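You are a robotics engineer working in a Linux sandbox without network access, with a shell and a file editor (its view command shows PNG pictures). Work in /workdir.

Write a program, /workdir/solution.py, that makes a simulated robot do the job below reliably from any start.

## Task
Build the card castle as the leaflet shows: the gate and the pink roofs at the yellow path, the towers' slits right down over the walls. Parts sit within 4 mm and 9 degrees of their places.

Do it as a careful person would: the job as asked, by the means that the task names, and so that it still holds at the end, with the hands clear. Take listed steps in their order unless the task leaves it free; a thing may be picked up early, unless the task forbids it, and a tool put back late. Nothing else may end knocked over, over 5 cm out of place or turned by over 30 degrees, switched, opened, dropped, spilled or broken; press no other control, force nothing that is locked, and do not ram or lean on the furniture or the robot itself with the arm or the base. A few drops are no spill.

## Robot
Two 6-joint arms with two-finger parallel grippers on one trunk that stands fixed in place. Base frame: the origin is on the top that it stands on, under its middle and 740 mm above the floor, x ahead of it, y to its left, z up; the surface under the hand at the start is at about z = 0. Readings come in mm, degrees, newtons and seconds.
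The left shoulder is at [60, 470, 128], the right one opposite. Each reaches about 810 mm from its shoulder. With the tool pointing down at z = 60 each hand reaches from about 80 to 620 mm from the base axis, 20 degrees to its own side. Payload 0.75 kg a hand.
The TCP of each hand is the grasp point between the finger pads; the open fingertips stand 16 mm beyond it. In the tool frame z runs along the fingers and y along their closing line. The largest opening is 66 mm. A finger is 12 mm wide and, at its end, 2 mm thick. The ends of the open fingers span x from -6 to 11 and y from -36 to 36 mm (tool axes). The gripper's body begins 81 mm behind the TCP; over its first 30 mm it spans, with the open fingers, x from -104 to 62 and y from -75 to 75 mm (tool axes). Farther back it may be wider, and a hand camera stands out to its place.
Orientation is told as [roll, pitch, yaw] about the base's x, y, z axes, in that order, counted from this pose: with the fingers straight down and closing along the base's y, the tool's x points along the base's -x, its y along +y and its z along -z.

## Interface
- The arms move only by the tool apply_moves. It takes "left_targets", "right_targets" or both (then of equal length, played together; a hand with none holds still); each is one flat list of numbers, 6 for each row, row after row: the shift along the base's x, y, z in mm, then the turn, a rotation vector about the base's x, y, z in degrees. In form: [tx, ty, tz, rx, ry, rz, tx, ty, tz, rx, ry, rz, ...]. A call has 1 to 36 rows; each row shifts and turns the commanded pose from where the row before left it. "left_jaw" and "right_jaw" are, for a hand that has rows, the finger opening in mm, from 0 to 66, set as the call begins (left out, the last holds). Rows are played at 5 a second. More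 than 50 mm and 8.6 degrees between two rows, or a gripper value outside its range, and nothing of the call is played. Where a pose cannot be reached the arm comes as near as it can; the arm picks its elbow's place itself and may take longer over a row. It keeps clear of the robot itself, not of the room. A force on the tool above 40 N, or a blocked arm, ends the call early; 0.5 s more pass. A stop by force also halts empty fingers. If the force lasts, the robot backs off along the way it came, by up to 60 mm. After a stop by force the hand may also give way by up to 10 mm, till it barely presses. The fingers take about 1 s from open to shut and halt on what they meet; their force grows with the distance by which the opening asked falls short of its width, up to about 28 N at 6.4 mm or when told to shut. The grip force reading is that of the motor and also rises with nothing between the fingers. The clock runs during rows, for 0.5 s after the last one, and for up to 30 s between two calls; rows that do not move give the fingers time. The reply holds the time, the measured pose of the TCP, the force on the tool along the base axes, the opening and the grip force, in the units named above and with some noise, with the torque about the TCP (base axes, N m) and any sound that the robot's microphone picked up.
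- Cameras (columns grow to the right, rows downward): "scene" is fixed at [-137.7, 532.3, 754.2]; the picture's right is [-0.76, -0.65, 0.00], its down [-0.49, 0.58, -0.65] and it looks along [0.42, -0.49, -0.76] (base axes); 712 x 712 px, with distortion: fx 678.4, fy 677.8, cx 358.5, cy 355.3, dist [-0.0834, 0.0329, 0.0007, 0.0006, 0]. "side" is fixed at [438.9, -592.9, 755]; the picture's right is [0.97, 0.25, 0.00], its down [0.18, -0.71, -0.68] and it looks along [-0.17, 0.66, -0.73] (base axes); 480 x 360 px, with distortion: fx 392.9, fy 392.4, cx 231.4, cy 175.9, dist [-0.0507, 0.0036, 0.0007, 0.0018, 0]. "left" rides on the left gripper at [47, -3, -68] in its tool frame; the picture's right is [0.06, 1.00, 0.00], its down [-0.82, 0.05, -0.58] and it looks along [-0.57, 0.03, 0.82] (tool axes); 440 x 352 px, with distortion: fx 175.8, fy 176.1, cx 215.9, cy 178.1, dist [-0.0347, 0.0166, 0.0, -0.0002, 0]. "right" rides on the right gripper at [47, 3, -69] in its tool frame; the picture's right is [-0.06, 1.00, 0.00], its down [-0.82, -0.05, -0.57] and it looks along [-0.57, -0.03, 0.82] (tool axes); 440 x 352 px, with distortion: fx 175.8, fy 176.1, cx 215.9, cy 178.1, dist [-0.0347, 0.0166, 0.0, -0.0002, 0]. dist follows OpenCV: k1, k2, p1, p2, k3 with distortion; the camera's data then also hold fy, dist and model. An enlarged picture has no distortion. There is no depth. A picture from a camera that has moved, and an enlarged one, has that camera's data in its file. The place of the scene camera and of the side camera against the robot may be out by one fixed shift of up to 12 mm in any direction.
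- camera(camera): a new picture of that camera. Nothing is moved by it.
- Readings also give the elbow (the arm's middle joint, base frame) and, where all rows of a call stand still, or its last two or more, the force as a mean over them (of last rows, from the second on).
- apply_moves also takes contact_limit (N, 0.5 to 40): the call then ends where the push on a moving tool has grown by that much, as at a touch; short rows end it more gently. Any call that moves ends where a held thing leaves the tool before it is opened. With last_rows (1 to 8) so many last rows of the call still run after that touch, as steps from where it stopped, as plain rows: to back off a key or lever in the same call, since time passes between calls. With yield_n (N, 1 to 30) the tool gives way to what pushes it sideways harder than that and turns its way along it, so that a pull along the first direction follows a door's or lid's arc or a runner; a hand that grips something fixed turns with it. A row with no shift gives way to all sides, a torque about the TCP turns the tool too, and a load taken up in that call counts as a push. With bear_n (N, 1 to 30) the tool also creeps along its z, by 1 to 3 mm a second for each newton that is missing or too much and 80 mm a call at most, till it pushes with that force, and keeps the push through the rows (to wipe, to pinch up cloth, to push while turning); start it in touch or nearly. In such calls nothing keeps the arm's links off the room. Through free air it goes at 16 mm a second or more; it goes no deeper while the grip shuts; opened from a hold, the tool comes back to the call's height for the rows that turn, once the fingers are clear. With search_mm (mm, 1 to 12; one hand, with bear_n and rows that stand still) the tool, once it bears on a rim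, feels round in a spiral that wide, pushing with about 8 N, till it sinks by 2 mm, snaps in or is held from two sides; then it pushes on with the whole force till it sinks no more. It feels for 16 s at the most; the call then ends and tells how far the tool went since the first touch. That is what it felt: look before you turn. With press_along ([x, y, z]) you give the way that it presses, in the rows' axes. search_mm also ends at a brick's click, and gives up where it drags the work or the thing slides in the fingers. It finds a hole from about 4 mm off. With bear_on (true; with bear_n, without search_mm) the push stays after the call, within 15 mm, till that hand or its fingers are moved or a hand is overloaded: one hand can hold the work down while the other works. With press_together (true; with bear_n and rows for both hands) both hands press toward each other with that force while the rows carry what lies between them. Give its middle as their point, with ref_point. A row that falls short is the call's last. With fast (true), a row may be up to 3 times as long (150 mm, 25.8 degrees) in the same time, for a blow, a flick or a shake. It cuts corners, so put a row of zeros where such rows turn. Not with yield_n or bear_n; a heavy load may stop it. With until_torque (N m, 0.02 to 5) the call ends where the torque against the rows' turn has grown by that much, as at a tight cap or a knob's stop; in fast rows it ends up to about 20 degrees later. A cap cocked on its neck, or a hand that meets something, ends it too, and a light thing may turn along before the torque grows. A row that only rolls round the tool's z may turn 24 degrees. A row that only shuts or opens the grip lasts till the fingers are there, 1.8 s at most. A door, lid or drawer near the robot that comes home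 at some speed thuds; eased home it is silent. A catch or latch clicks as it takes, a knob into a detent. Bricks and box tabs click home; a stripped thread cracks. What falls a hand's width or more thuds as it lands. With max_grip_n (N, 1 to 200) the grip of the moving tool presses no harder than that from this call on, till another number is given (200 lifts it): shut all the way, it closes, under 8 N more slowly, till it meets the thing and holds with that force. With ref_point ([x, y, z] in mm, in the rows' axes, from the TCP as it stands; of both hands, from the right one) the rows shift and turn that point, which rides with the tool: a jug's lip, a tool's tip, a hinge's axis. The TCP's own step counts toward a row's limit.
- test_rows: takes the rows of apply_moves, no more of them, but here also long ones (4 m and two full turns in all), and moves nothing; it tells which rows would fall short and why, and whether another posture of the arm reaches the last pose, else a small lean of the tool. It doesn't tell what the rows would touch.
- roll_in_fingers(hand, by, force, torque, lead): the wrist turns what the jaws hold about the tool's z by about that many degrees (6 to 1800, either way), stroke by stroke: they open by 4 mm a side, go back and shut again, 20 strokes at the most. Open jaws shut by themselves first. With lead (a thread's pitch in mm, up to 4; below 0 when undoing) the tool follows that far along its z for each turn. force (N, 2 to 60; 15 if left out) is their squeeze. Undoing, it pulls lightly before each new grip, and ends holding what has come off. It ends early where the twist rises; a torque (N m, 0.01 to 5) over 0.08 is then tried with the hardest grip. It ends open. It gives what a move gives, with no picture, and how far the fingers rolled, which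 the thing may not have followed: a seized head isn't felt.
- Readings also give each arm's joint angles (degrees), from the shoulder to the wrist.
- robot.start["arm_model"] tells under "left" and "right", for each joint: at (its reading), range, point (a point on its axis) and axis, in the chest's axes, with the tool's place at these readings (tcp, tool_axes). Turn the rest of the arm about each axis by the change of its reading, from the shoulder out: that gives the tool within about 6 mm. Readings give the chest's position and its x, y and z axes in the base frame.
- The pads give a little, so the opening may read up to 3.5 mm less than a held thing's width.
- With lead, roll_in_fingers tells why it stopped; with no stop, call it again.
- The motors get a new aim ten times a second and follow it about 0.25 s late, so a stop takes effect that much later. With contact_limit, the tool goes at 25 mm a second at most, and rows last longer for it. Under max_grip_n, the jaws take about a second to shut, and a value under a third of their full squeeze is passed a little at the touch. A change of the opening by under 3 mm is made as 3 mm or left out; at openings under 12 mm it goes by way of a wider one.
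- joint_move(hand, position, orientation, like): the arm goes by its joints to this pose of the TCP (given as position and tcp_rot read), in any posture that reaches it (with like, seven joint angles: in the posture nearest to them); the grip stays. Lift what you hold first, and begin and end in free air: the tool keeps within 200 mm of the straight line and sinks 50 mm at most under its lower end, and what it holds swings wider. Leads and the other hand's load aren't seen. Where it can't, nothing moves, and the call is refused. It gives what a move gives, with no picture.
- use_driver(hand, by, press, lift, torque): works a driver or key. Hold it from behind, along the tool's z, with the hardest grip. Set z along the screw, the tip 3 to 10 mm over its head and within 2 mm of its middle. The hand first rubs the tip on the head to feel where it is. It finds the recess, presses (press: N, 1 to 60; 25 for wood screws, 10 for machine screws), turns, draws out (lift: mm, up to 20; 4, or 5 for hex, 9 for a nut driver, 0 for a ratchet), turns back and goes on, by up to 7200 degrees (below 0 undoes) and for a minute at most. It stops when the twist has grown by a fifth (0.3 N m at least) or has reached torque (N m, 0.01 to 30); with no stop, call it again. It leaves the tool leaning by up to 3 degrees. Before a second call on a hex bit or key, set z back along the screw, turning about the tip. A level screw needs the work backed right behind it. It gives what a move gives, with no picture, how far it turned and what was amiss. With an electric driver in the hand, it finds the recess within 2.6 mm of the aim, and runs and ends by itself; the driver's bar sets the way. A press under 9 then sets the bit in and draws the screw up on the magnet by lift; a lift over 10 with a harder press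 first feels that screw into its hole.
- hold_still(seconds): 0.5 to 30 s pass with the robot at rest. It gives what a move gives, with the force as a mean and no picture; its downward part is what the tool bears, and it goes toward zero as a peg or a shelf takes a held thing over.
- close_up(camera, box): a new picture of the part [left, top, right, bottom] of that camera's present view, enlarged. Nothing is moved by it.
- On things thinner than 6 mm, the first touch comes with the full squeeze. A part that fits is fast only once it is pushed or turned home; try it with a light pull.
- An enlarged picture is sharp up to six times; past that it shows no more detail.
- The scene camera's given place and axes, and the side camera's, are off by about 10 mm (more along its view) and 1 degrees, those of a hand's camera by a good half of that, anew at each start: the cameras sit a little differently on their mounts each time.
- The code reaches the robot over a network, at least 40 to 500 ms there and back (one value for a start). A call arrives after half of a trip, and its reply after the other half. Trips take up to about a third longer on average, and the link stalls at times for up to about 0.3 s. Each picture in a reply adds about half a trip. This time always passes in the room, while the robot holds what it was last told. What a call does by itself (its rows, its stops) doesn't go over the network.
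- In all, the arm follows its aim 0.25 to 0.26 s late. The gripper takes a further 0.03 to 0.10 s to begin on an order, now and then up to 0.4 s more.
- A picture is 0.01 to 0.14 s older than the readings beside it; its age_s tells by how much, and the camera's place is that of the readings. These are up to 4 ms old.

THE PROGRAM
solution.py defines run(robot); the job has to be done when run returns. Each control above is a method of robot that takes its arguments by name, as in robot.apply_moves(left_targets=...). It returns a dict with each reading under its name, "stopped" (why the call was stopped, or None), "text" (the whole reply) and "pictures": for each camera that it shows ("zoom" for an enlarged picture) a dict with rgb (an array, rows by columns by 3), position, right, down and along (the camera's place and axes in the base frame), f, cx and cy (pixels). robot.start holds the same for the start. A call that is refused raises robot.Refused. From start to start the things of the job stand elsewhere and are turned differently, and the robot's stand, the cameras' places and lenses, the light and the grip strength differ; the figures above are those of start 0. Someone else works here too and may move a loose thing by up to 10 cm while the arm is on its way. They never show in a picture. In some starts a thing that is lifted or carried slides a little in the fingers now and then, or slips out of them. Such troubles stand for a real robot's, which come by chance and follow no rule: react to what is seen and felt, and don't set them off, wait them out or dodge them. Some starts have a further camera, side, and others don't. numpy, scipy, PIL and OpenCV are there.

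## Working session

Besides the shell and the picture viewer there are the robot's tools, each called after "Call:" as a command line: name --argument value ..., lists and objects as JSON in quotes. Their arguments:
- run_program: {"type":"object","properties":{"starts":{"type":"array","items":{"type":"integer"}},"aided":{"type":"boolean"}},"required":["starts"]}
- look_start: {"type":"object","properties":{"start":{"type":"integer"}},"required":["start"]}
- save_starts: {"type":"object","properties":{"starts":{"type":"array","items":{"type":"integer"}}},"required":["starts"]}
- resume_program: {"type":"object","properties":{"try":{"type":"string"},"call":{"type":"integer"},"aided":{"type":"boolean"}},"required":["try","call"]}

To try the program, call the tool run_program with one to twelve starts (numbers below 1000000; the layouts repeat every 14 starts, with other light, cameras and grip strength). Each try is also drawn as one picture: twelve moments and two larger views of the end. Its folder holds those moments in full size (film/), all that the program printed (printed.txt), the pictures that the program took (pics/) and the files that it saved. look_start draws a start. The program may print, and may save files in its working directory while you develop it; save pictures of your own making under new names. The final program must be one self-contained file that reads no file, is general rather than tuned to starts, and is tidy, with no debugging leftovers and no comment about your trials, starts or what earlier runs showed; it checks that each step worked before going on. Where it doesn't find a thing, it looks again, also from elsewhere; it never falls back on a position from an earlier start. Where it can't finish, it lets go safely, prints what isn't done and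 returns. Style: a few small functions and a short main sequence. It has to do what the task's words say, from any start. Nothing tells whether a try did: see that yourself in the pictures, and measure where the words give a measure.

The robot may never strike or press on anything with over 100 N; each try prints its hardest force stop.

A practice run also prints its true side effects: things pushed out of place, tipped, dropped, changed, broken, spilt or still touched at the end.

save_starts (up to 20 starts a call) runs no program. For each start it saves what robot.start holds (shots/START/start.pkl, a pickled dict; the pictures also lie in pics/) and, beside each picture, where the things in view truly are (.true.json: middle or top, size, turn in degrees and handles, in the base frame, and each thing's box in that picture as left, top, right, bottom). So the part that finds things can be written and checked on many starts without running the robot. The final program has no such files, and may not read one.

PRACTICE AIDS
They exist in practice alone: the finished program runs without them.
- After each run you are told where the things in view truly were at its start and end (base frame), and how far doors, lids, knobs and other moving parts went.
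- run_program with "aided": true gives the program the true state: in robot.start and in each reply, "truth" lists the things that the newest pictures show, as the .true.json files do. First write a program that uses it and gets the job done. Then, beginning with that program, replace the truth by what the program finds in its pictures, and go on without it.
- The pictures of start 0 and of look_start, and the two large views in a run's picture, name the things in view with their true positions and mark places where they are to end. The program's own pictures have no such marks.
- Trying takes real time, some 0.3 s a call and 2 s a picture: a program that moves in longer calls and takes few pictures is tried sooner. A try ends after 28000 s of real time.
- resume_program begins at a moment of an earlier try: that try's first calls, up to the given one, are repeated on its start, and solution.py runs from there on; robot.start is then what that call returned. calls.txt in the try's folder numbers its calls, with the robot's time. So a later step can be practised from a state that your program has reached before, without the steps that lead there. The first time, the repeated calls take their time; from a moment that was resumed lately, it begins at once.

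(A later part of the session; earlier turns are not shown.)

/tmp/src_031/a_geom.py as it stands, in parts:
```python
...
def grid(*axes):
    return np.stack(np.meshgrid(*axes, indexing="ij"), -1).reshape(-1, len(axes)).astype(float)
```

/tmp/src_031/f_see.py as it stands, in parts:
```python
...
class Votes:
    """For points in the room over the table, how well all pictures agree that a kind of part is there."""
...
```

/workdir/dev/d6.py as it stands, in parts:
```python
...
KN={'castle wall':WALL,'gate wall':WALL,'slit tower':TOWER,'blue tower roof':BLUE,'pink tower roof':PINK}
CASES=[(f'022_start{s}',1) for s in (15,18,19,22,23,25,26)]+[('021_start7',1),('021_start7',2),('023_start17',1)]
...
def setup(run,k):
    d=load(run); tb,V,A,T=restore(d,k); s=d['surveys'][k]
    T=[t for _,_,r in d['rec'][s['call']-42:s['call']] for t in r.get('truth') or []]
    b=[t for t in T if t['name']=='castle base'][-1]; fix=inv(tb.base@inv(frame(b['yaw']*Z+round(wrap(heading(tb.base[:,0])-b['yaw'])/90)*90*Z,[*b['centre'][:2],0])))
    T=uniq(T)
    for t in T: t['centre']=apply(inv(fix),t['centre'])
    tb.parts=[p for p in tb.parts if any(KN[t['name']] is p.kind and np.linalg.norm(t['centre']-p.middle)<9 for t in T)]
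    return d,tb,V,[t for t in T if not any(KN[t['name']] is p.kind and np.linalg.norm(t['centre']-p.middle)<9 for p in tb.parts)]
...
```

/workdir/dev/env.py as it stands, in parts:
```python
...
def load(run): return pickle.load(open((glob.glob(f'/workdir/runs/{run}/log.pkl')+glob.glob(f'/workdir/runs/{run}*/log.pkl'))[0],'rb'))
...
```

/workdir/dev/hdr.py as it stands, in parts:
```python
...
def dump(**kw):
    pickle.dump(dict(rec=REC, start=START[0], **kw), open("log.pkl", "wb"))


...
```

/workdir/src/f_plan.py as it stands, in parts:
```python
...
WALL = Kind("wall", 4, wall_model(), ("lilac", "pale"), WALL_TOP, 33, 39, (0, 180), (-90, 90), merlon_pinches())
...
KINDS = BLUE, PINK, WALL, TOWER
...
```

View /tmp/a.png

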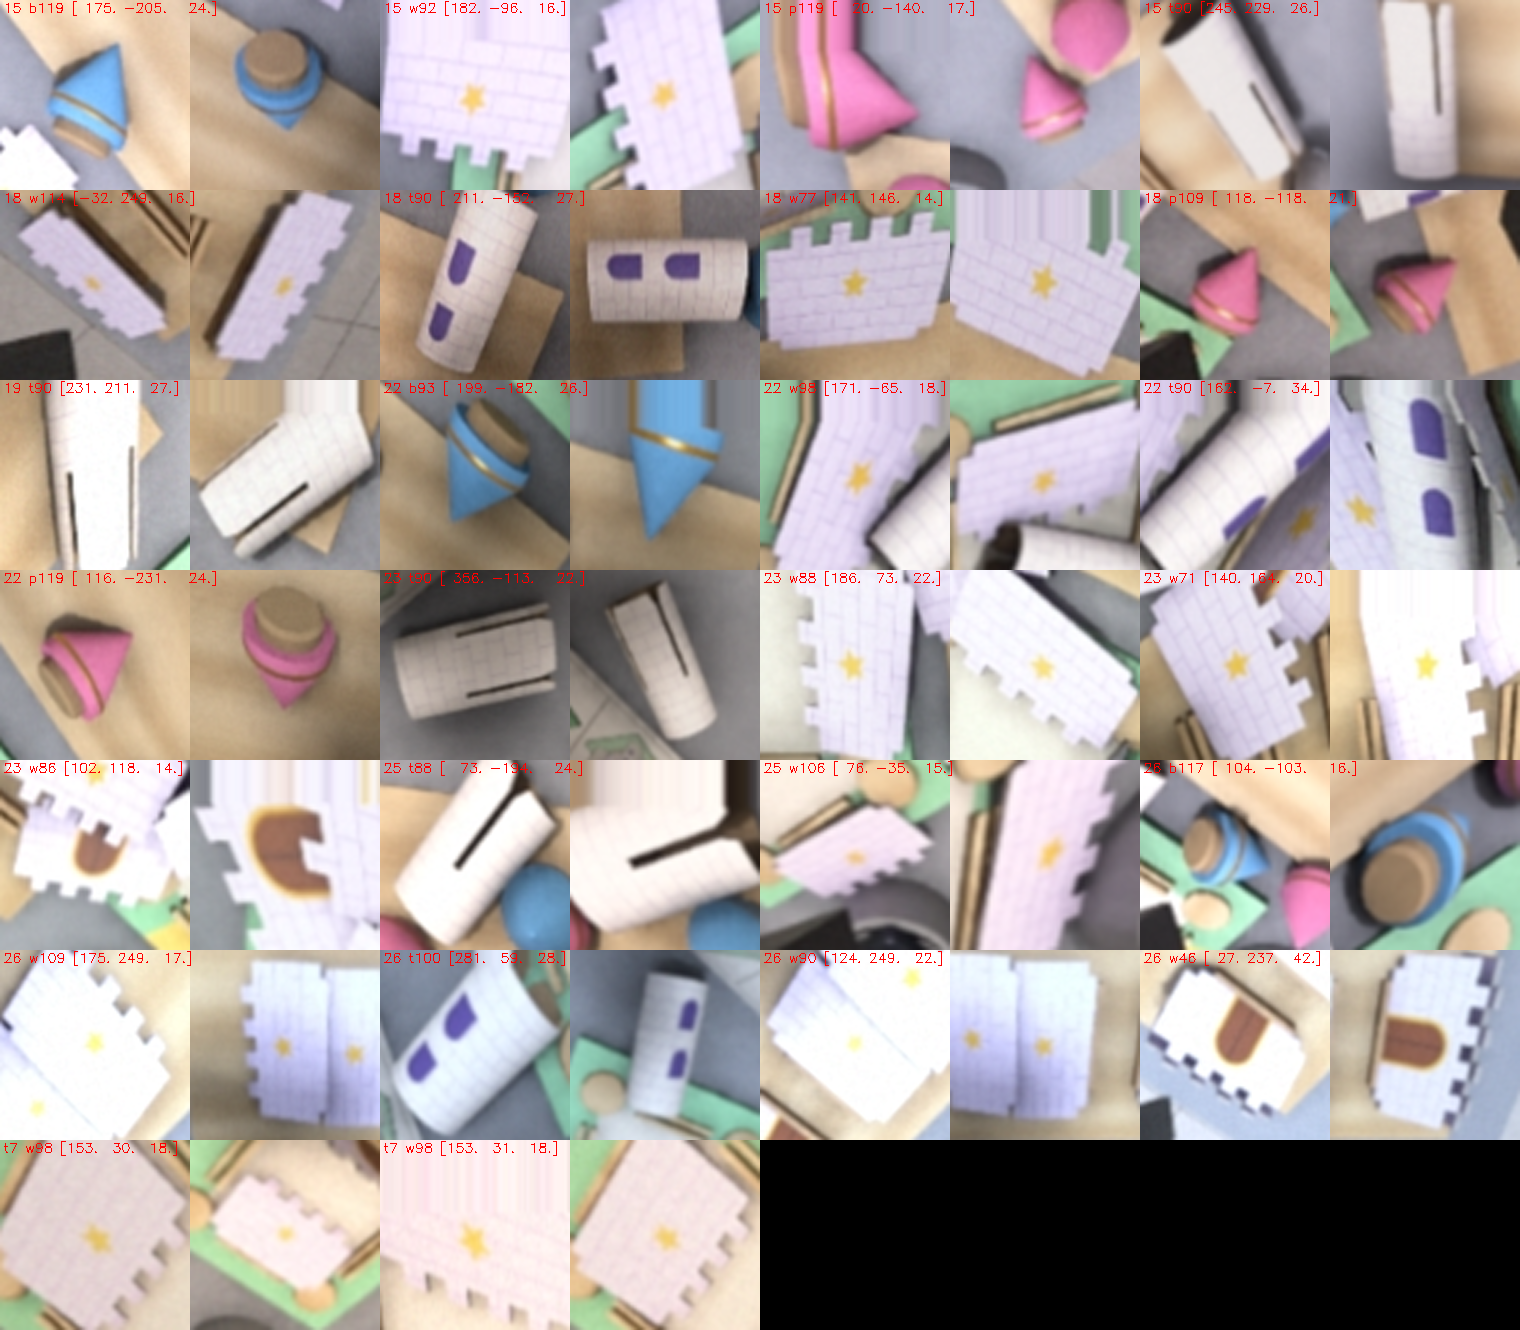

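```bash
cd /workdir && cat > dev/d8.py <<'EOF'
# the vote search alone: how near its guesses come to fallen parts
exec(open('/workdir/dev/d6.py').read())
def cached(c):
    f=f'/tmp/d8_{c[0]}_{c[1]}.pkl'
    d,tb,V,T=setup(*c)
    if not os.path.exists(f):
        vo=Votes(V,tb.parts); pickle.dump(([vo.shares[k] for k in KINDS],vo.cells,vo.grounds),open(f,'wb'))
    vo=Votes.__new__(Votes); sh,vo.cells,vo.grounds=pickle.load(open(f,'rb')); vo.shares=dict(zip(KINDS,sh))
    return tb,V,T,vo
def top(c):
    tb,V,T,vo=cached(c); ims=[]
    for kind in (WALL,):
        s=vo.shares[kind]; im=np.hstack([s[::-1,::-1,k] for k in (1,3,4,7)]); im=cv2.cvtColor(cv2.resize((np.clip(im,0,1)**.7*255).astype(np.uint8),None,fx=2.5,fy=2.5),cv2.COLOR_GRAY2RGB)
        for t in T:
            if KN[t['name']] is kind:
                u=(vo.SHAPE-1-(t['centre']-vo.LOW)/6+.5)*2.5
                for k in range(4): cv2.circle(im,(int(u[1]+k*167*2.5),int(u[0])),2,(255,0,0),-1)
        ims.append(im[30:250])
    return np.vstack(ims)
if __name__=='__main__' and 'd8' in sys.argv[0]:
    with Pool(2) as P: PL.grid(P.map(top,[CASES[i] for i in eval(sys.argv[1])],1),1,'/tmp/a.png')
EOF
rm -f /tmp/d8_*; OMP_NUM_THREADS=1 python3 dev/d8.py "[1,3,4,5,6,7]"
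```

```text
(no output)
```

View /tmp/a.png

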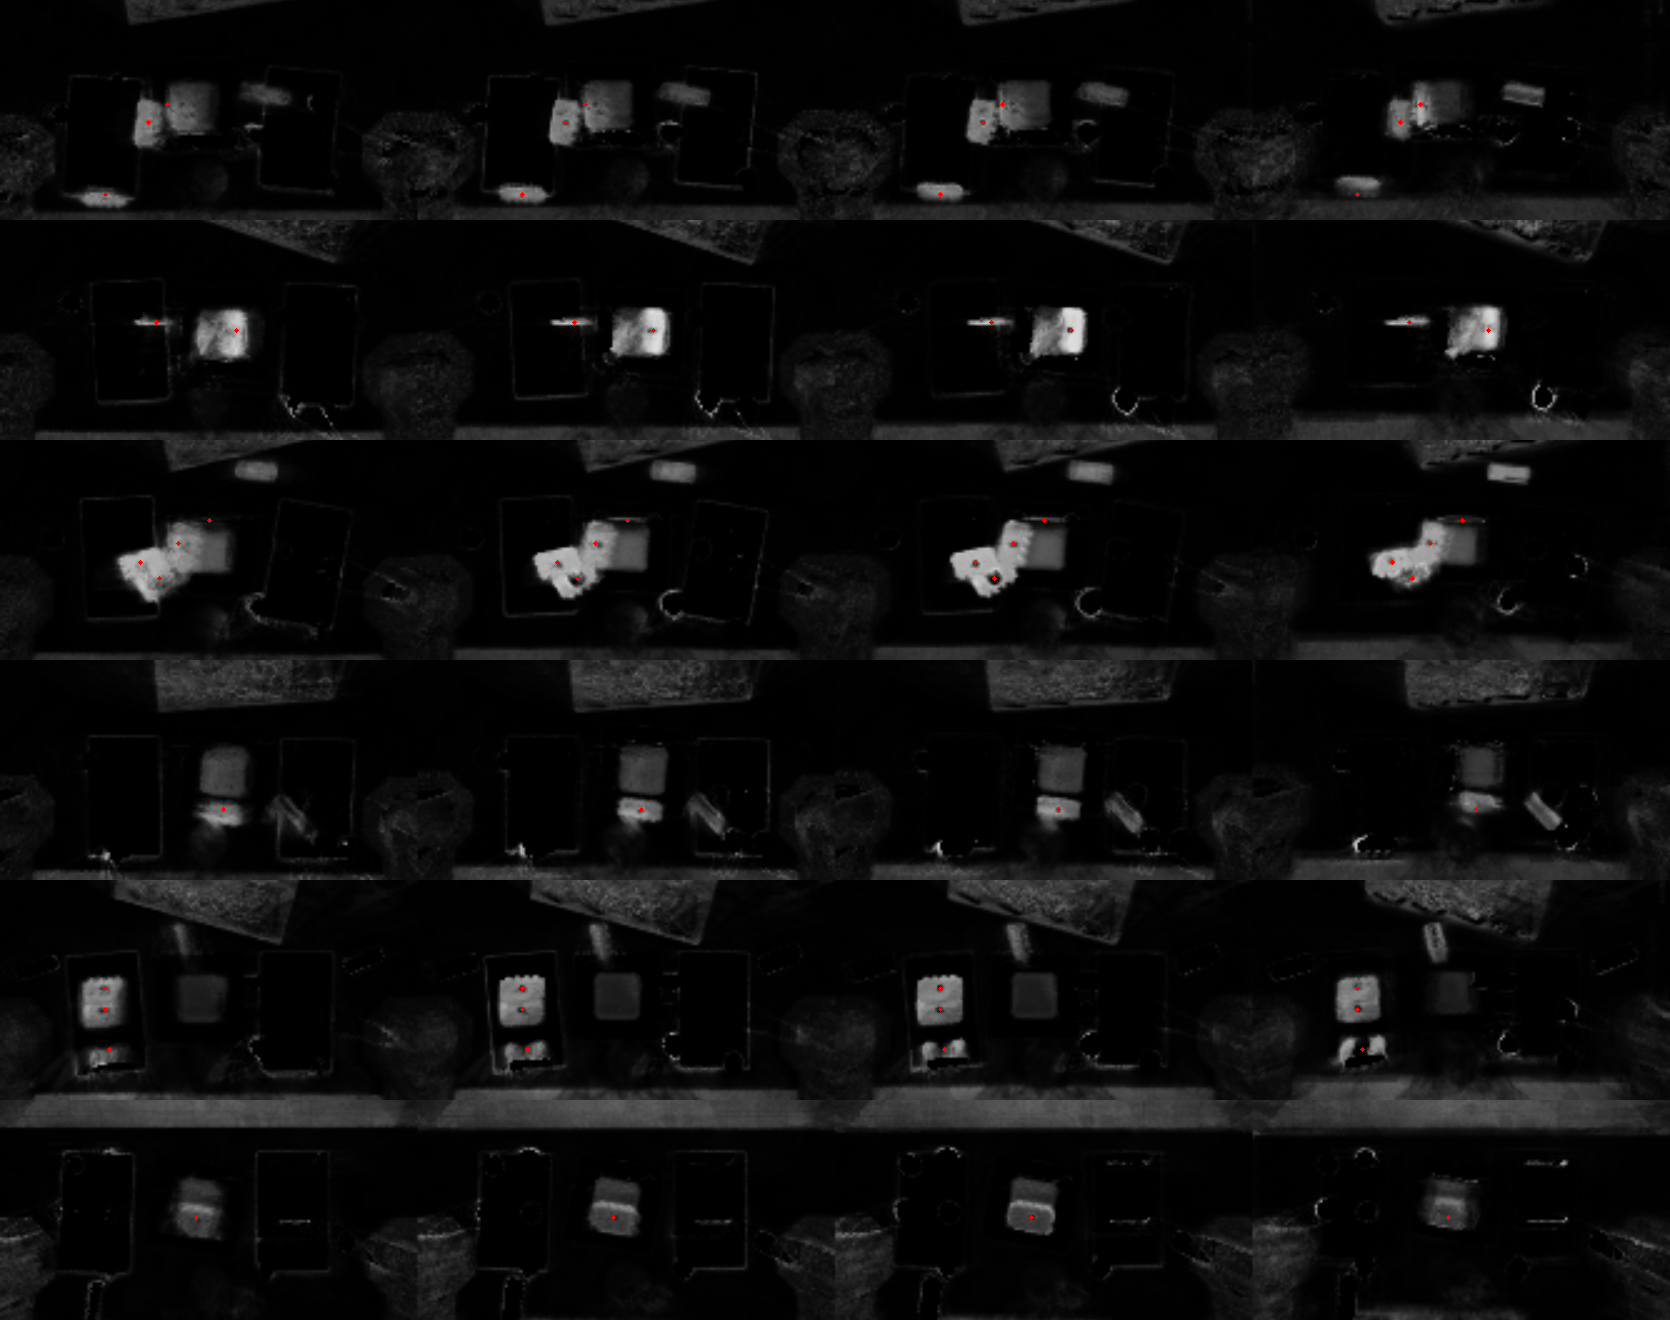

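```bash
cd /workdir; ls; wc -l src/*.py; cat src/a_geom.py src/b_vision.py
```

```text
__pycache__
dev
mont.py
pics
runs
shots
show_true.py
solution.py
src
start0
   63 src/a_geom.py
  242 src/b_vision.py
  111 src/c_models.py
  191 src/d_arm.py
   97 src/e_calib.py
  340 src/f_plan.py
  254 src/f_see.py
  363 src/g_act.py
  119 src/h_main.py
 1780 total
import contextlib
import itertools

import cv2
import numpy as np
from scipy.ndimage import gaussian_filter, map_coordinates
from scipy.optimize import least_squares
from scipy.spatial import ConvexHull, cKDTree
from scipy.spatial.transform import Rotation

# ---------------------------------------------------------------- geometry (mm, degrees)

X, Y, Z = np.eye(3)


def unit(v):
    return v / np.maximum(np.linalg.norm(v, axis=-1, keepdims=True), 1e-9)


def frame(turn=(0, 0, 0), at=(0, 0, 0)):
    """A 4 x 4 pose from a rotation (matrix or rotation vector) and a place."""
    T = np.eye(4)
    T[:3, :3] = turn if np.ndim(turn) == 2 else cv2.Rodrigues(np.radians(np.asarray(turn, float)))[0]
    T[:3, 3] = at
    return T


def inv(T):
    return np.linalg.inv(T)


def apply(T, points):
    return np.asarray(points, float) @ T[:3, :3].T + T[:3, 3]


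def shifted(T, by):
    return frame(at=by) @ T


def gap(A, B):
    """The shift and the rotation vector that take pose A to pose B."""
    turn = Rotation.from_matrix(B[:3, :3] @ A[:3, :3].T).as_rotvec(degrees=True)
    return np.r_[B[:3, 3] - A[:3, 3], turn]


def nudged(T, step):
    return frame(frame(step[3:])[:3, :3] @ T[:3, :3], T[:3, 3] + step[:3])


def angle(a, b):
    return np.degrees(np.arccos(np.clip(unit(a) @ unit(b), -1, 1)))


def heading(v):
    return np.degrees(np.arctan2(v[1], v[0]))


def wrap(a):
    return (a + 180) % 360 - 180


def grid(*axes):
    return np.stack(np.meshgrid(*axes, indexing="ij"), -1).reshape(-1, len(axes)).astype(float)


# ---------------------------------------------------------------- pictures and colours

# Each paint is a stretch in the plane of log(red / green), log(blue / green), with a spread.
PAINTS = {
    "green": ((-0.25, -0.17), (-0.42, -0.32), 0.08),
    "wood": ((0.13, -0.20), (0.28, -0.48), 0.08),
    "yellow": ((0.14, -0.55), (0.25, -1.00), 0.08),
    "white": ((0.03, -0.01), (0.08, -0.08), 0.045),
    "rim": ((0.01, -0.02), (0.10, -0.06), 0.07),
    "table": ((0.00, 0.03), (-0.02, 0.08), 0.03),
    "lilac": ((0.13, 0.04), (0.13, 0.15), 0.05),
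    "pale": ((0.04, 0.04), (0.07, 0.15), 0.035),
    "grey": ((-0.03, -0.06), (0.04, 0.12), 0.07),
    "purple": ((0.15, 0.38), (0.42, 0.90), 0.10),
    "pink": ((0.50, 0.26), (0.95, 0.48), 0.11),
    "blue": ((-0.38, 0.22), (-0.75, 0.38), 0.11),
    "hole": ((0.05, -0.10), (0.30, -0.50), 0.12),
    "black": ((0.00, 0.00), (0.03, 0.00), 0.12),
}
NAMES = list(PAINTS)


def likeness(colour, paint):
    """How much like the paint (0 to 1) colours of [log brightness, two tints] are."""
    start, end, spread = PAINTS[paint]
    way = np.subtract(end, start, dtype=np.float32)
    off = colour[..., 1:] - np.float32(start)
    off = off - np.clip(off @ way / (way @ way), 0, 1)[..., None] * way
    light = colour[..., 0]
    glare = np.clip((light - 5.2) / 0.25, 0, 1)  # it washes tints out
    fitting = np.clip((4.45 - light if paint in ("hole", "black") else light - 3.6) / 0.4, 0, 1)
    fitting = fitting * {"table": 1 - glare, "pale": glare}.get(paint, 1)
    spread = spread + 0.04 * glare * (paint not in ("lilac", "pale"))
    return np.exp(-(off ** 2).sum(-1) / (2 * spread ** 2)) * fitting


class View:
    """A picture, its lens, and the camera's pose."""

    def __init__(self, picture, pose=None, cast=(0, 0)):
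        rgb = cv2.GaussianBlur(picture["rgb"].astype(np.float32), (0, 0), 0.6) + 8
        log = np.log(rgb)
        self.colour = np.dstack([np.log(rgb.mean(2)), log[..., 0] - log[..., 1] - cast[0],
                                 log[..., 2] - log[..., 1] - cast[1]]).astype(np.float32)
        self.size = np.array(rgb.shape[1::-1])
        self.focal = np.array([picture["f"], picture.get("fy", picture["f"])])
        self.centre = np.array([picture["cx"], picture["cy"]])
        self.dist = np.array(picture.get("dist", np.zeros(5)), float)
        axes = np.array([picture["right"], picture["down"], picture["along"]]).T
        self.pose = frame(Rotation.from_matrix(axes).as_matrix(), picture["position"]) if pose is None else pose
        self.hand = []
        self.picture = picture  # dev

    @property
    def eye(self):
        return self.pose[:3, 3]

    def move(self, change):
        self.pose, self.hand = change @ self.pose, [(solids, change @ pose) for solids, pose in self.hand]

    def project(self, points):
        local = (points - self.eye) @ self.pose[:3, :3]
        flat = np.clip(local[..., :2] / np.maximum(local[..., 2:], 1e-3), -2, 2)
        x, y = flat[..., 0], flat[..., 1]
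        k1, k2, p1, p2, _ = self.dist
        rr = x * x + y * y
        swell = 1 + rr * (k1 + rr * k2)
        bent = np.stack([x * swell + 2 * p1 * x * y + p2 * (rr + 2 * x * x),
                         y * swell + 2 * p2 * x * y + p1 * (rr + 2 * y * y)], -1)
        return bent * self.focal + self.centre

    def rays(self, pixels):
        flat = ((pixels - self.centre) / self.focal).reshape(-1, 1, 2)
        flat = cv2.undistortPoints(flat, np.eye(3), self.dist).reshape(-1, 2)
        return unit(np.c_[flat, np.ones(len(flat))] @ self.pose[:3, :3].T)

    def holds(self, pixels, margin=2):
        return ((pixels > margin) & (pixels < self.size - 1 - margin)).all(-1)

    def sample(self, pixels, image=None):
        image = self.colour if image is None else image
        flat = pixels.astype(np.float32).reshape(-1, 2)
        flat = np.r_[flat, np.zeros((-len(flat) % 1024, 2), np.float32)].reshape(-1, 1024, 2)
        got = cv2.remap(image, flat, None, cv2.INTER_LINEAR, borderMode=cv2.BORDER_REPLICATE)
        return got.reshape(-1, *image.shape[2:])[:pixels.size // 2].reshape(pixels.shape[:-1] + image.shape[2:])


# ---------------------------------------------------------------- models made of convex solids

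class Solid:
    """The convex hull of some corners in one paint, with points strung along its edges."""

    def __init__(self, paint, corners, traced=True, spacing=3.0):
        corners = np.asarray(corners, float)
        hull = ConvexHull(corners)
        self.paint, self.corners = NAMES.index(paint), corners[hull.vertices]
        self.planes = np.unique(hull.equations.round(5), axis=0)
        self.middle = self.corners.mean(0)
        self.radius = np.linalg.norm(self.corners - self.middle, axis=1).max()
        edges = []
        for face, others in enumerate(hull.neighbors if traced else []):
            for k, other in enumerate(others):
                normals = hull.equations[[face, other], :3]
                if face < other and normals[0] @ normals[1] < 0.99999:
                    a, b = corners[np.delete(hull.simplices[face], k)]
                    length = np.linalg.norm(b - a)
                    count = int(np.ceil(length / spacing)) if length > 0.6 else 0
                    edges += [[a + (b - a) * (i + 0.5) / count, (b - a) / length, *normals] for i in range(count)]
        self.edges = np.array(edges).reshape(-1, 4, 3)

    def depth(self, eye, rays):
        """How far each ray from the eye runs before it enters the solid."""
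        slope = rays @ self.planes[:, :3].T
        cross = -(self.planes[:, :3] @ eye + self.planes[:, 3]) / np.where(slope == 0, 1e-12, slope)
        enter = np.where(slope < 0, cross, 0).max(1)
        return np.where(enter < np.where(slope >= 0, cross, np.inf).min(1), enter, np.inf)


def outside(planes, points):
    """About how far points lie outside a convex shape; below zero inside it."""
    return (points @ planes[:, :3].T + planes[:, 3]).max(-1)


def cast_rays(scene, eye, rays):
    """The solid that each ray meets first in a scene of (solids, pose): its number and its paint."""
    nearest, number, paint = np.full(len(rays), np.inf), np.full(len(rays), -1), np.full(len(rays), -1)
    count = 0
    for solids, pose in scene:
        local_eye, local_rays = (eye - pose[:3, 3]) @ pose[:3, :3], rays @ pose[:3, :3]
        middles = np.array([solid.middle for solid in solids]) - local_eye
        spare = (middles ** 2).sum(1) - [solid.radius ** 2 for solid in solids]
        passing = (middles @ local_rays.T) ** 2 > spare[:, None]
        for k in np.flatnonzero(passing.any(1)):
            near = np.flatnonzero(passing[k])
            depth = solids[k].depth(local_eye, local_rays[near])
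            hit = near[depth < nearest[near]]
            nearest[hit], number[hit], paint[hit] = depth[depth < nearest[near]], count + k, solids[k].paint
        count += len(solids)
    return number, paint


def outline(view, solids, pose, others=()):
    """The model's visible outline points: place, outward direction in the picture, paint inside and outside."""
    eye, rows, owners = apply(inv(pose), view.eye), [], []
    for number, solid in enumerate(solids):
        facing = np.einsum("ijk,ik->ij", solid.edges[:, 2:], eye - solid.edges[:, 0])
        rows.append(solid.edges[facing[:, 0] * facing[:, 1] < 0])
        owners += [number] * len(rows[-1])
    rows, owners = np.concatenate(rows), np.array(owners, int)
    points = apply(pose, rows[:, 0])
    pixels = view.project(points)
    along = unit(view.project(apply(pose, rows[:, 0] + 0.1 * rows[:, 1])) - pixels)
    out = along[:, ::-1] * [1, -1]
    bulge = view.project(apply(pose, rows[:, 0] + 0.1 * unit(rows[:, 2] + rows[:, 3]))) - pixels
    out *= np.sign((bulge * out).sum(1))[:, None]
    keep = np.flatnonzero(view.holds(pixels, 4))
    keep = keep[np.unique((pixels[keep] // 2.5) @ [1, 1000], return_index=True)[1]]
    if not len(keep):
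        return rows[keep, 0], out[keep], owners[keep], owners[keep]
    scene = [(solids, pose), *others, *view.hand]
    rays = view.rays(np.r_[pixels[keep] - 1.2 * out[keep], pixels[keep] + 1.5 * out[keep]])
    number, paint = (a.reshape(2, -1) for a in cast_rays(scene, view.eye, rays))
    seen = (number[0] == owners[keep]) & (paint[0] != paint[1]) & (paint[1] != NAMES.index("black"))
    return rows[keep[seen], 0], out[keep[seen]], paint[0, seen], paint[1, seen]


def edge_offsets(view, pixels, out, inside, outside, reach):
    """Across each outline point, the best few colour steps: their offsets in pixels and their merits."""
    steps = np.arange(-reach - 3, reach + 3.1, 0.5)
    lines = pixels[:, None] + steps[None, :, None] * out[:, None]
    side = (out[:, ::-1] * [1, -1])[:, None]
    colour = sum(view.sample(lines + k * side) for k in (-1, 0, 1)) / 3
    own, next_to = np.zeros(colour.shape[:2]), np.full(colour.shape[:2], 1.0)
    for paint in set(inside) | set(outside[outside >= 0]):
        for like, lines_of in ((own, inside == paint), (next_to, outside == paint)):
            like[lines_of] = likeness(colour[lines_of], NAMES[paint])
            if NAMES[paint] == "lilac":  # strong light bleaches it, and green light off the base turns it grey
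                like[lines_of] = np.max([like[lines_of], likeness(colour[lines_of], "pale"),
                                         0.55 * likeness(colour[lines_of], "grey")], axis=0)
            if NAMES[paint] == "hole":  # light may fall into it
                light = colour[lines_of, :, 0]
                like[lines_of] = np.maximum(like[lines_of], np.clip(2 * (light.max(1)[:, None] - light) - 0.2, 0, 0.7))
    linear = np.exp(colour[..., :1] + np.dstack([colour[..., 1], 0 * colour[..., 1], colour[..., 2]])
                    - colour[..., 1:].sum(-1, keepdims=True) / 3)
    rise = np.linalg.norm(linear[:, 7:-5] - linear[:, 5:-7], axis=-1)
    step = np.linalg.norm((colour[:, 9:-3] - colour[:, 3:-9]) * [1, 2.5, 2.5], axis=-1)
    before, after = np.maximum(own[:, :-12], own[:, 2:-10]), np.minimum(own[:, 12:], own[:, 10:-2])
    beyond = np.maximum(next_to[:, 12:], next_to[:, 10:-2])
    merit = np.clip(step / 0.3 - 0.15, 0, 1) * before * (1 - 0.75 * after) * (0.4 + 0.6 * beyond)
    merit *= view.holds(lines[:, 6:-6], 1)
    low, top, high = rise[:, :-2], rise[:, 1:-1], rise[:, 2:]
    merit = merit[:, 1:-1] * ((top >= low) & (top > high))
    place = steps[7:-7] + 0.25 * np.clip((high - low) / np.maximum(2 * top - low - high, 1e-6), -1, 1)
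    best = np.argsort(-merit, axis=1)[:, :3]
    return np.take_along_axis(place, best, 1), np.take_along_axis(merit, best, 1)


class Fit:
    """A fitted pose, the share of its outline that was found, their number and how firmly they fix it."""

    def __init__(self, pose, share=0.0, count=0, firmness=np.zeros((6, 6))):
        self.pose, self.share, self.count, self.firmness = pose, share, count, firmness


def pixel_rates(view, points, out, origin):
    """How far outline points move outward in the picture for each mm and degree that the model moves."""
    moved = view.project(points[:, None] + 0.01 * np.eye(3)) - view.project(points)[:, None]
    shift = np.einsum("ijk,ik->ij", moved, out) / 0.01
    return np.c_[shift, np.radians(np.cross(points - origin, shift))]


def fit_model(views, solids, guess, doubt, others=(), reaches=(8, 4, 3), start=None):
    """Move a model onto its edges in the pictures; doubt is the guess's spread in mm and degrees."""
    prior = np.diag(1 / np.square(doubt, dtype=float)) if np.ndim(doubt) == 1 else doubt
    pose, result = guess if start is None else start, Fit(guess)
    for reach in reaches:
        marks = []
        for view in views:
            points, out, inside, outside = outline(view, solids, pose, others)
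            if len(points):
                pixels = view.project(apply(pose, points))
                offsets, merits = edge_offsets(view, pixels, out, inside, outside, reach)
                marks.append((view, points, out, offsets + (pixels * out).sum(1)[:, None], merits))
        if not marks:
            return Fit(guess)
        merits = np.concatenate([m[4] for m in marks])
        for width in np.geomspace(reach * 0.7, max(0.6, reach * 0.2), 6):
            misses = np.concatenate([found - (view.project(apply(pose, points)) * out).sum(1)[:, None]
                                     for view, points, out, found, _ in marks])
            rates = np.concatenate([pixel_rates(view, apply(pose, points), out, pose[:3, 3])
                                    for view, points, out, _, _ in marks])
            weights = merits / (1 + (misses / width) ** 2) ** 2
            best = np.arange(len(misses)), weights.argmax(1)
            trust = weights[best] * 0.3 / max(1, width) ** 2
            firmness = rates.T @ (rates * trust[:, None])
            pull = rates.T @ (trust * misses[best]) + prior @ gap(pose, guess)
            pose = nudged(pose, np.linalg.solve(firmness + prior, pull))
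        good = (np.abs(misses[best]) < 1.2) & (merits[best] > 0.15)
        result = Fit(pose, good.mean(), good.sum(), firmness)
    return result
```

```bash
cd /workdir; cat src/c_models.py src/d_arm.py
```

```text
# ---------------------------------------------------------------- the shapes of the kit and of the fingers

FLOOR, PITCH = 12.0, 65.0  # the base plate's top; how far slots and discs lie from its middle
WALL_SHOULDER, WALL_TOP = 55.0, 64.0
TOWER_RADIUS, TOWER_BORE, TOWER_TOP, SLIT_TOP = 22.0, 20.5, 95.0, 56.3
BOARD, RACK_PITCH = 6.0, 45.0  # the boards' top; how far apart the walls stand in their rack
ROOF_RADIUS, ROOF_PLUG, ROOF_TOP = 26.0, 8.2, 65.0


def rings(*levels, count=32):
    """The corners of circles round z, each given as radius and height."""
    turn = np.linspace(0, 2 * np.pi, count, endpoint=False)
    return np.concatenate([np.c_[r * np.cos(turn), r * np.sin(turn), np.full(count, z)] for r, z in levels])


def slot_model(top):
    """The corners of the two rails between which a wall stands, along x."""
    rail = [(2.3, 0), (7.05, 0), (7.05, top), (3.6, top), (2.3, top - 1.3)]
    return np.array([[(x, side * y, z) for x in (-34, 34) for y, z in rail] for side in (-1, 1)])


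def base_model():
    """The base, with its path toward -y."""
    film = [FLOOR, FLOOR + 0.05]
    path = [(side * x, y, z) for side in (-1, 1) for x, y in ((24, -99.6), (18, -70)) for z in film]
    solids = [Solid("green", grid([-99.6, 99.6], [-99.6, 99.6], [0, FLOOR]), spacing=4),
              Solid("white", grid([-60, 60], [-60, 60], film), spacing=4), Solid("yellow", path, traced=False)]
    disc = rings((19.6, 0), (19.6, 3.7), (17.1, 6.2)) + [PITCH, PITCH, FLOOR]
    rails = slot_model(8.2) + [0, PITCH, FLOOR]
    return solids + [Solid("wood", apply(frame(90 * k * Z), shape)) for k in range(4) for shape in (disc, *rails)]


def wall_model():
    """A wall standing along x: its two printed faces, the card between them and the card's top edges."""
    steps = [-53, -38.5, -27.5, -16.5, -5.5, 5.5, 16.5, 27.5, 38.5, 53]
    tops = [(span, WALL_TOP if k % 2 else WALL_SHOULDER) for k, span in enumerate(zip(steps, steps[1:]))]
    blocks = [((-53, 53), (6.3, WALL_SHOULDER)), ((-44.6, 44.6), (0, 6.3))]
    blocks += [(span, (WALL_SHOULDER, top)) for span, top in tops[1::2]]
    return ([Solid("lilac", grid(span, [y - 0.02, y + 0.02], heights), spacing=2)
             for span, heights in blocks for y in (-1.5, 1.5)]
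            + [Solid("rim", grid(span, [-1.48, 1.48], [top, top + 0.04]), spacing=2) for span, top in tops]
            + [Solid("rim", grid(span, [-1.48, 1.48], heights), traced=False) for span, heights in blocks])


def tower_model():
    """A standing tower with its slits toward +x and +y and its windows opposite."""
    def patch(paint, turn, corners):
        slope = max(y for y, _ in corners) / 2 / TOWER_RADIUS
        return [Solid(paint, apply(frame(turn * Z), [(TOWER_RADIUS + lift - slope * y, side * y, z) for y, z in corners
                                                     for lift in (0.2, 0.22)]), spacing=2) for side in (-1, 1)]

    solids = [Solid("white", rings((TOWER_RADIUS, 0), (TOWER_RADIUS, TOWER_TOP), count=48), spacing=2)]
    for paint, r, half in (("wood", TOWER_RADIUS, 0.03), ("hole", TOWER_BORE, 0.06)):
        solids += [Solid(paint, rings((r, z - half), (r, z + half), count=48), spacing=2) for z in (0, TOWER_TOP)]
    for turn in (0, 90):
        solids += patch("hole", turn, [(0, 8), (2.1, 8), (2.1, SLIT_TOP), (0, SLIT_TOP)])
        solids += patch("hole", turn, [(0, 0), (4.5, 0), (2.1, 8), (0, 8)])
    for sill in (28.4, 62.6):
        arch = [(6.8 * np.cos(t), sill + 14.7 + 6.25 * np.sin(t)) for t in np.linspace(0, np.pi / 2, 5)]
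        solids += patch("purple", 225, [(0, sill), (6.8, sill)] + arch)
    return solids


def roof_model(paint, r=26.0, z1=ROOF_PLUG, z2=16.2, z3=19.7, top=ROOF_TOP, rt=1.2, plug=19.2):
    return [Solid(paint, rings((r, z1), (r, z3), (rt, top), count=48), spacing=2),
            Solid("yellow", rings((r + 0.1, z2), (r + 0.1, z3), count=48), spacing=2),
            Solid("hole", rings((plug, 0), (plug, z1)), traced=False)]


def finger_model(opening, grown=0.0):
    """Both fingers in the tool frame, as far back as a hand camera sees them."""
    cuts = [(16 + grown, -1.6, 8.5, -0.08, 1.5), (-24, -15.9, 16.3, 3.9, 19.8), (-70, -30, 32, 3, 26)]
    fingers = []
    for side in (-1, 1):
        corners = [[(x, side * (opening / 2 + y), z) for x in (low - grown, high + grown)
                    for y in (inner - grown, outer + grown)] for z, low, high, inner, outer in cuts]
        fingers += [Solid("black", corners[0] + corners[1], spacing=1.2),
                    Solid("black", corners[1] + corners[2], traced=False)]
    return fingers


def skin(solids, spacing=3.0):
    """Points all over the surface of some solids."""
    points = []
    for solid in solids:
        for triangle in solid.corners[ConvexHull(solid.corners).simplices]:
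            sides = np.linalg.norm(triangle - np.roll(triangle, 1, 0), axis=1)
            a, b, c = np.roll(triangle, -sides.argmin(), 0)
            counts = (np.array([sides.max(), sides.min()]) / spacing * 1.5).astype(int) + 2
            far, across = grid(np.linspace(0, 1, counts[0]), np.linspace(0, 1, counts[1])).T[..., None]
            points.append(b + far * (a + across * (c - a) - b))
    points = np.concatenate(points)
    return points[np.unique(np.round(points / spacing) @ [1, 1e3, 1e6], return_index=True)[1]]


def hand_balls(opening):
    """Balls (x, y, z, radius) that cover the hand in the tool frame; those round its body have room to spare."""
    balls = [(x, y, -94, 23) for x in (-6, 14) for y in range(-60, 61, 15)]
    balls += [(35, 0, -86, 14), (53, 0, -82, 21), (-55, 0, -122, 24), (-5, 0, -125, 38), (0, 0, -160, 38),
              (0, 0, -200, 44)] + [(-85, y, z, 28) for y in (-8, 8) for z in (-114, -124)]
    for back in (1, 5, 10, 17, 26, 38, 52, 68, 85):
        radius, half = min(0.75 + 0.19 * back, 12), min(5 + 0.36 * back, 30)
        balls += [(3.5 + x * (half - radius), side * (opening / 2 + min(0.75 + 0.28 * back, 14)), 16 - back, radius)
                  for x in (-1, 0, 1) for side in (-1, 1)]
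    return np.array(balls, float)


BASE, RACK = base_model(), [Solid("wood", rail) for rail in slot_model(14)]
LEAFLET = [Solid("white", grid([0, 3], [-210, 210], [0, 265]) @ [X, Y, Z + 0.505 * X], spacing=8)]


# ---------------------------------------------------------------- the arms

UPPER_ARM, BEND, FOREARM, HAND = 305.9, 11.24, 300.0, 199.8
TOOL_DOWN = np.diag([-1.0, 1, -1])
SAG = np.array([0, -0.4, -0.45, 0, 0, 0])  # how far a joint at rest is aimed beyond its reading


def spin(axis, degrees):
    """Rotation matrices about x (0), y (1) or z (2)."""
    cos, sin = np.cos(np.radians(degrees)), np.sin(np.radians(degrees))
    a, b = (axis + 1) % 3, (axis + 2) % 3
    R = np.zeros(np.shape(degrees) + (3, 3))
    R[..., axis, axis], R[..., a, a], R[..., b, b], R[..., b, a], R[..., a, b] = 1, cos, cos, sin, -sin
    return R


def shoulder(side):
    return np.array([60.0, 470.0 * side, 128.0])


def tool_pose(side, joints):
    """The tool's pose for joint angles (any number of sets)."""
    q = np.moveaxis(np.asarray(joints, float), -1, 0)
    waist = spin(2, q[0])
    forearm = waist @ spin(1, q[1] + q[2])
    T = np.tile(np.eye(4), q.shape[1:] + (1, 1))
    T[..., :3, :3] = forearm @ spin(2, q[3]) @ spin(1, q[4]) @ spin(2, q[5])
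    T[..., :3, 3] = (shoulder(side) + UPPER_ARM * (waist @ spin(1, q[1] + BEND))[..., 2]
                     + FOREARM * forearm[..., 2] + HAND * T[..., :3, 2])
    return T


def joint_angles(side, T):
    """The joint angles for tool poses (any number); out of reach, the arm is stretched toward them."""
    x, y, z = np.moveaxis(T[..., :3, 3] - HAND * T[..., :3, 2] - shoulder(side), -1, 0)
    reach = np.sqrt(x * x + y * y + z * z)
    waist, slope = np.degrees(np.arctan2(y, x)), np.degrees(np.arctan2(np.hypot(x, y), z))
    upper, lower = (np.degrees(np.arccos(np.clip((a * a + reach ** 2 - b * b) / (2 * a * reach), -1, 1)))
                    for a, b in ((UPPER_ARM, FOREARM), (FOREARM, UPPER_ARM)))
    W = np.swapaxes(spin(2, waist) @ spin(1, slope + lower), -1, -2) @ T[..., :3, :3]
    wrist = np.degrees([np.arctan2(W[..., 1, 2], W[..., 0, 2]), np.arccos(np.clip(W[..., 2, 2], -1, 1)),
                        np.arctan2(W[..., 2, 1], -W[..., 2, 0])])
    return np.stack([waist, slope - upper - BEND, upper + lower + BEND, *wrist], -1)


def friction(joints):
    """By how many degrees each joint trails its aim; at the shoulder that grows with the reach."""
    reach = UPPER_ARM * np.sin(np.radians(joints[1] + BEND)) + FOREARM * np.sin(np.radians(joints[1] + joints[2]))
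    return np.array([0.14, max(0.32, 0.0017 * reach), 0.32, 0.13, 0.14, 0.13])


def pointing(at, turn, lean):
    """A tool pose with the fingers down, leant about their closing line and turned about z."""
    return frame(spin(2, turn) @ spin(1, lean) @ TOOL_DOWN, at)


class Trouble(Exception):
    """Something isn't as planned, so the table has to be looked at afresh."""


class Arm:
    """One arm with its hand camera. Poses are true ones: the readings with the joints' offsets added."""

    def __init__(self, robot, name):
        self.robot, self.name, self.side = robot, name, 1 if name == "left" else -1
        self.offsets, self.cast = np.zeros(6), np.zeros(2)
        self.clear = None  # where its pictures show past the fingers
        self.part = self.held = None  # what it holds, and that part's pose in the hand
        self.note(robot.start)
        self.told, self.sag = self.read, SAG
        self.camera = View(robot.start["pictures"][name])
        self.told_mount = self.mount = frame((inv(self.read) @ self.camera.pose)[:3, :3], [47, -2.8 * self.side, -68.5])
        self.bias = self.camera.eye - (self.read @ self.mount)[:3, 3]  # of the places that its pictures are told at
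        with contextlib.suppress(robot.Refused):  # aim the motors at the pose that is read
            self.note(robot.joint_move(hand=name, position=robot.start[name + "_position"],
                                       orientation=robot.start[name + "_tcp_rot"],
                                       like=robot.start[name + "_joint angles"]))

    def note(self, reply):
        turn = Rotation.from_euler("xyz", reply[self.name + "_tcp_rot"], degrees=True).as_matrix()
        self.read = frame(turn @ TOOL_DOWN, reply[self.name + "_position"])
        self.opening = reply[self.name + "_gripper_width"]
        self.load = reply[self.name + "_force"][2]  # how hard the hand is held up
        self.grip = reply[self.name + "_grip_force"]  # dev

    @property
    def joints(self):
        return joint_angles(self.side, self.read) + self.offsets

    @property
    def pose(self):
        return tool_pose(self.side, self.joints)

    def stance(self, x, y, z, turn, lean):
        """A tool pose as given for the left arm, mirrored for the right one."""
        return pointing([x, y * self.side, z], turn * self.side, lean)

    def leeway(self, poses):
        """By how many degrees the joints stay within their ranges at these poses."""
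        q = joint_angles(self.side, poses) - self.offsets
        q[..., 0] *= self.side
        return np.minimum(q - [-76, -90, 28, -150, 15, -173], [64, 68, 160, 150, 124, 173] - q).min(-1)

    def play(self, aims, jaw=None, **options):
        """Play rows that take the motors' aim through these joint angles."""
        rows = []
        for aim in aims:
            start = joint_angles(self.side, self.told)
            way = tool_pose(self.side, np.linspace(start, aim, 9))
            size = max(row_size(a, b) for a, b in zip(way, way[1:]))
            for T in tool_pose(self.side, np.linspace(start, aim, int(8 * size) + 2)[1:]):
                rows.append(gap(self.told, T))
                self.told = T
        if jaw is not None:
            options[self.name + "_jaw"] = float(jaw)
        for first in range(0, len(rows), 36):
            options[self.name + "_targets"] = np.ravel(rows[first:first + 36]).tolist()
            reply = self.robot.apply_moves(**options)
            self.note(reply)
            if reply["stopped"] or "out of reach" in reply["text"]:
                self.told, self.sag = self.read, SAG
                raise Trouble(reply["stopped"] or "out of reach")

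    def follow(self, path, **options):
        """Move through joint angles, leading each joint by its friction in the way that it goes."""
        path = np.asarray(path)
        steps = np.diff(np.r_[[self.joints], path], axis=0)
        slack = joint_angles(self.side, self.told) + self.offsets - self.joints
        aims = []
        for joints, step in zip(path, steps):
            eager = np.clip(np.abs(step) / (0.25 * friction(joints)), 0, 1)
            slack = slack + eager * (self.sag + np.sign(step) * friction(joints) - slack)
            aims.append(joints - self.offsets + slack)
        before = self.joints
        self.play(aims, **options)
        slack, lag, moved = aims[-1] + self.offsets - self.joints, friction(self.joints), self.joints - before
        steady = (np.abs(moved) > 0.1) & (steps * np.sign(moved) > -0.02).all(0)
        self.sag = np.clip(self.sag + steady * (slack - np.sign(moved) * lag - self.sag) / 2, slack - lag, slack + lag)

    def glide(self, goal, pace=12.0, **options):
        """Move the tool in a straight line, by pace mm a row."""
        start = self.pose
        step = gap(start, goal)
        count = int(max(np.linalg.norm(step[:3]), 4 * np.linalg.norm(step[3:])) / pace) + 1
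        poses = np.array([nudged(start, step * (k + 1) / count) for k in range(count)])
        self.follow(joint_angles(self.side, poses), **options)

    def swing(self, goal, **options):
        """Move to a pose by the joints' shortest way."""
        self.follow([joint_angles(self.side, goal)] * 2, **options)

    def reaches(self, goal):
        """Whether the hand can come down to a pose without meeting the robot itself."""
        ends = joint_angles(self.side, np.array([self.told, shifted(goal, 80 * Z), goal])) - self.offsets
        way = tool_pose(self.side, np.r_[np.linspace(ends[0], ends[1], 12), ends[2:]])
        rows = [gap(a, b) for a, b in zip(way, way[1:])]
        reply = self.robot.test_rows(**{self.name + "_targets": np.ravel(rows).tolist()})
        return f" {len(rows)} (" not in reply["text"]  # the last row isn't among those that fall short

    def set_jaw(self, opening, rows=5, **options):
        self.play([joint_angles(self.side, self.told)] * rows, jaw=opening, **options)

    def sight(self, pose):
        """The hand camera's lens at a pose of the tool."""
        self.camera.pose = pose @ self.mount
        return self.camera

    def look(self, at=None, span=None):
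        """A picture of the hand camera; with a point and a span in mm, an enlarged one of that spot."""
        if at is None:
            picture = self.robot.camera(camera=self.name)["pictures"][self.name]
        else:
            whole = self.sight(self.pose)
            half = whole.size / whole.size[1] * whole.focal * span / 2 / np.linalg.norm(at - whole.eye)
            half = np.clip(half, whole.size / 12, whole.size / 2 - 1)
            middle = np.clip(whole.project(at), half, whole.size - 1 - half)
            box = np.r_[middle - half, middle + half].round().astype(int).tolist()
            picture = self.robot.close_up(camera=self.name, box=box)["pictures"]["zoom"]
        view = View(picture, cast=self.cast)
        self.read = shifted(view.pose, -self.bias) @ inv(self.told_mount)
        view.arm, view.joints, view.close = self, joint_angles(self.side, self.read), at is not None
        view.pose, view.hand = self.pose @ self.mount, [(finger_model(self.opening, 0.8), self.pose)]
        return view


def row_size(A, B):
    """The step between two poses as a share of what one row may do."""
    step = gap(A, B)
    return max(np.linalg.norm(step[:3]) / 42, np.linalg.norm(step[3:]) / 7.5)
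```

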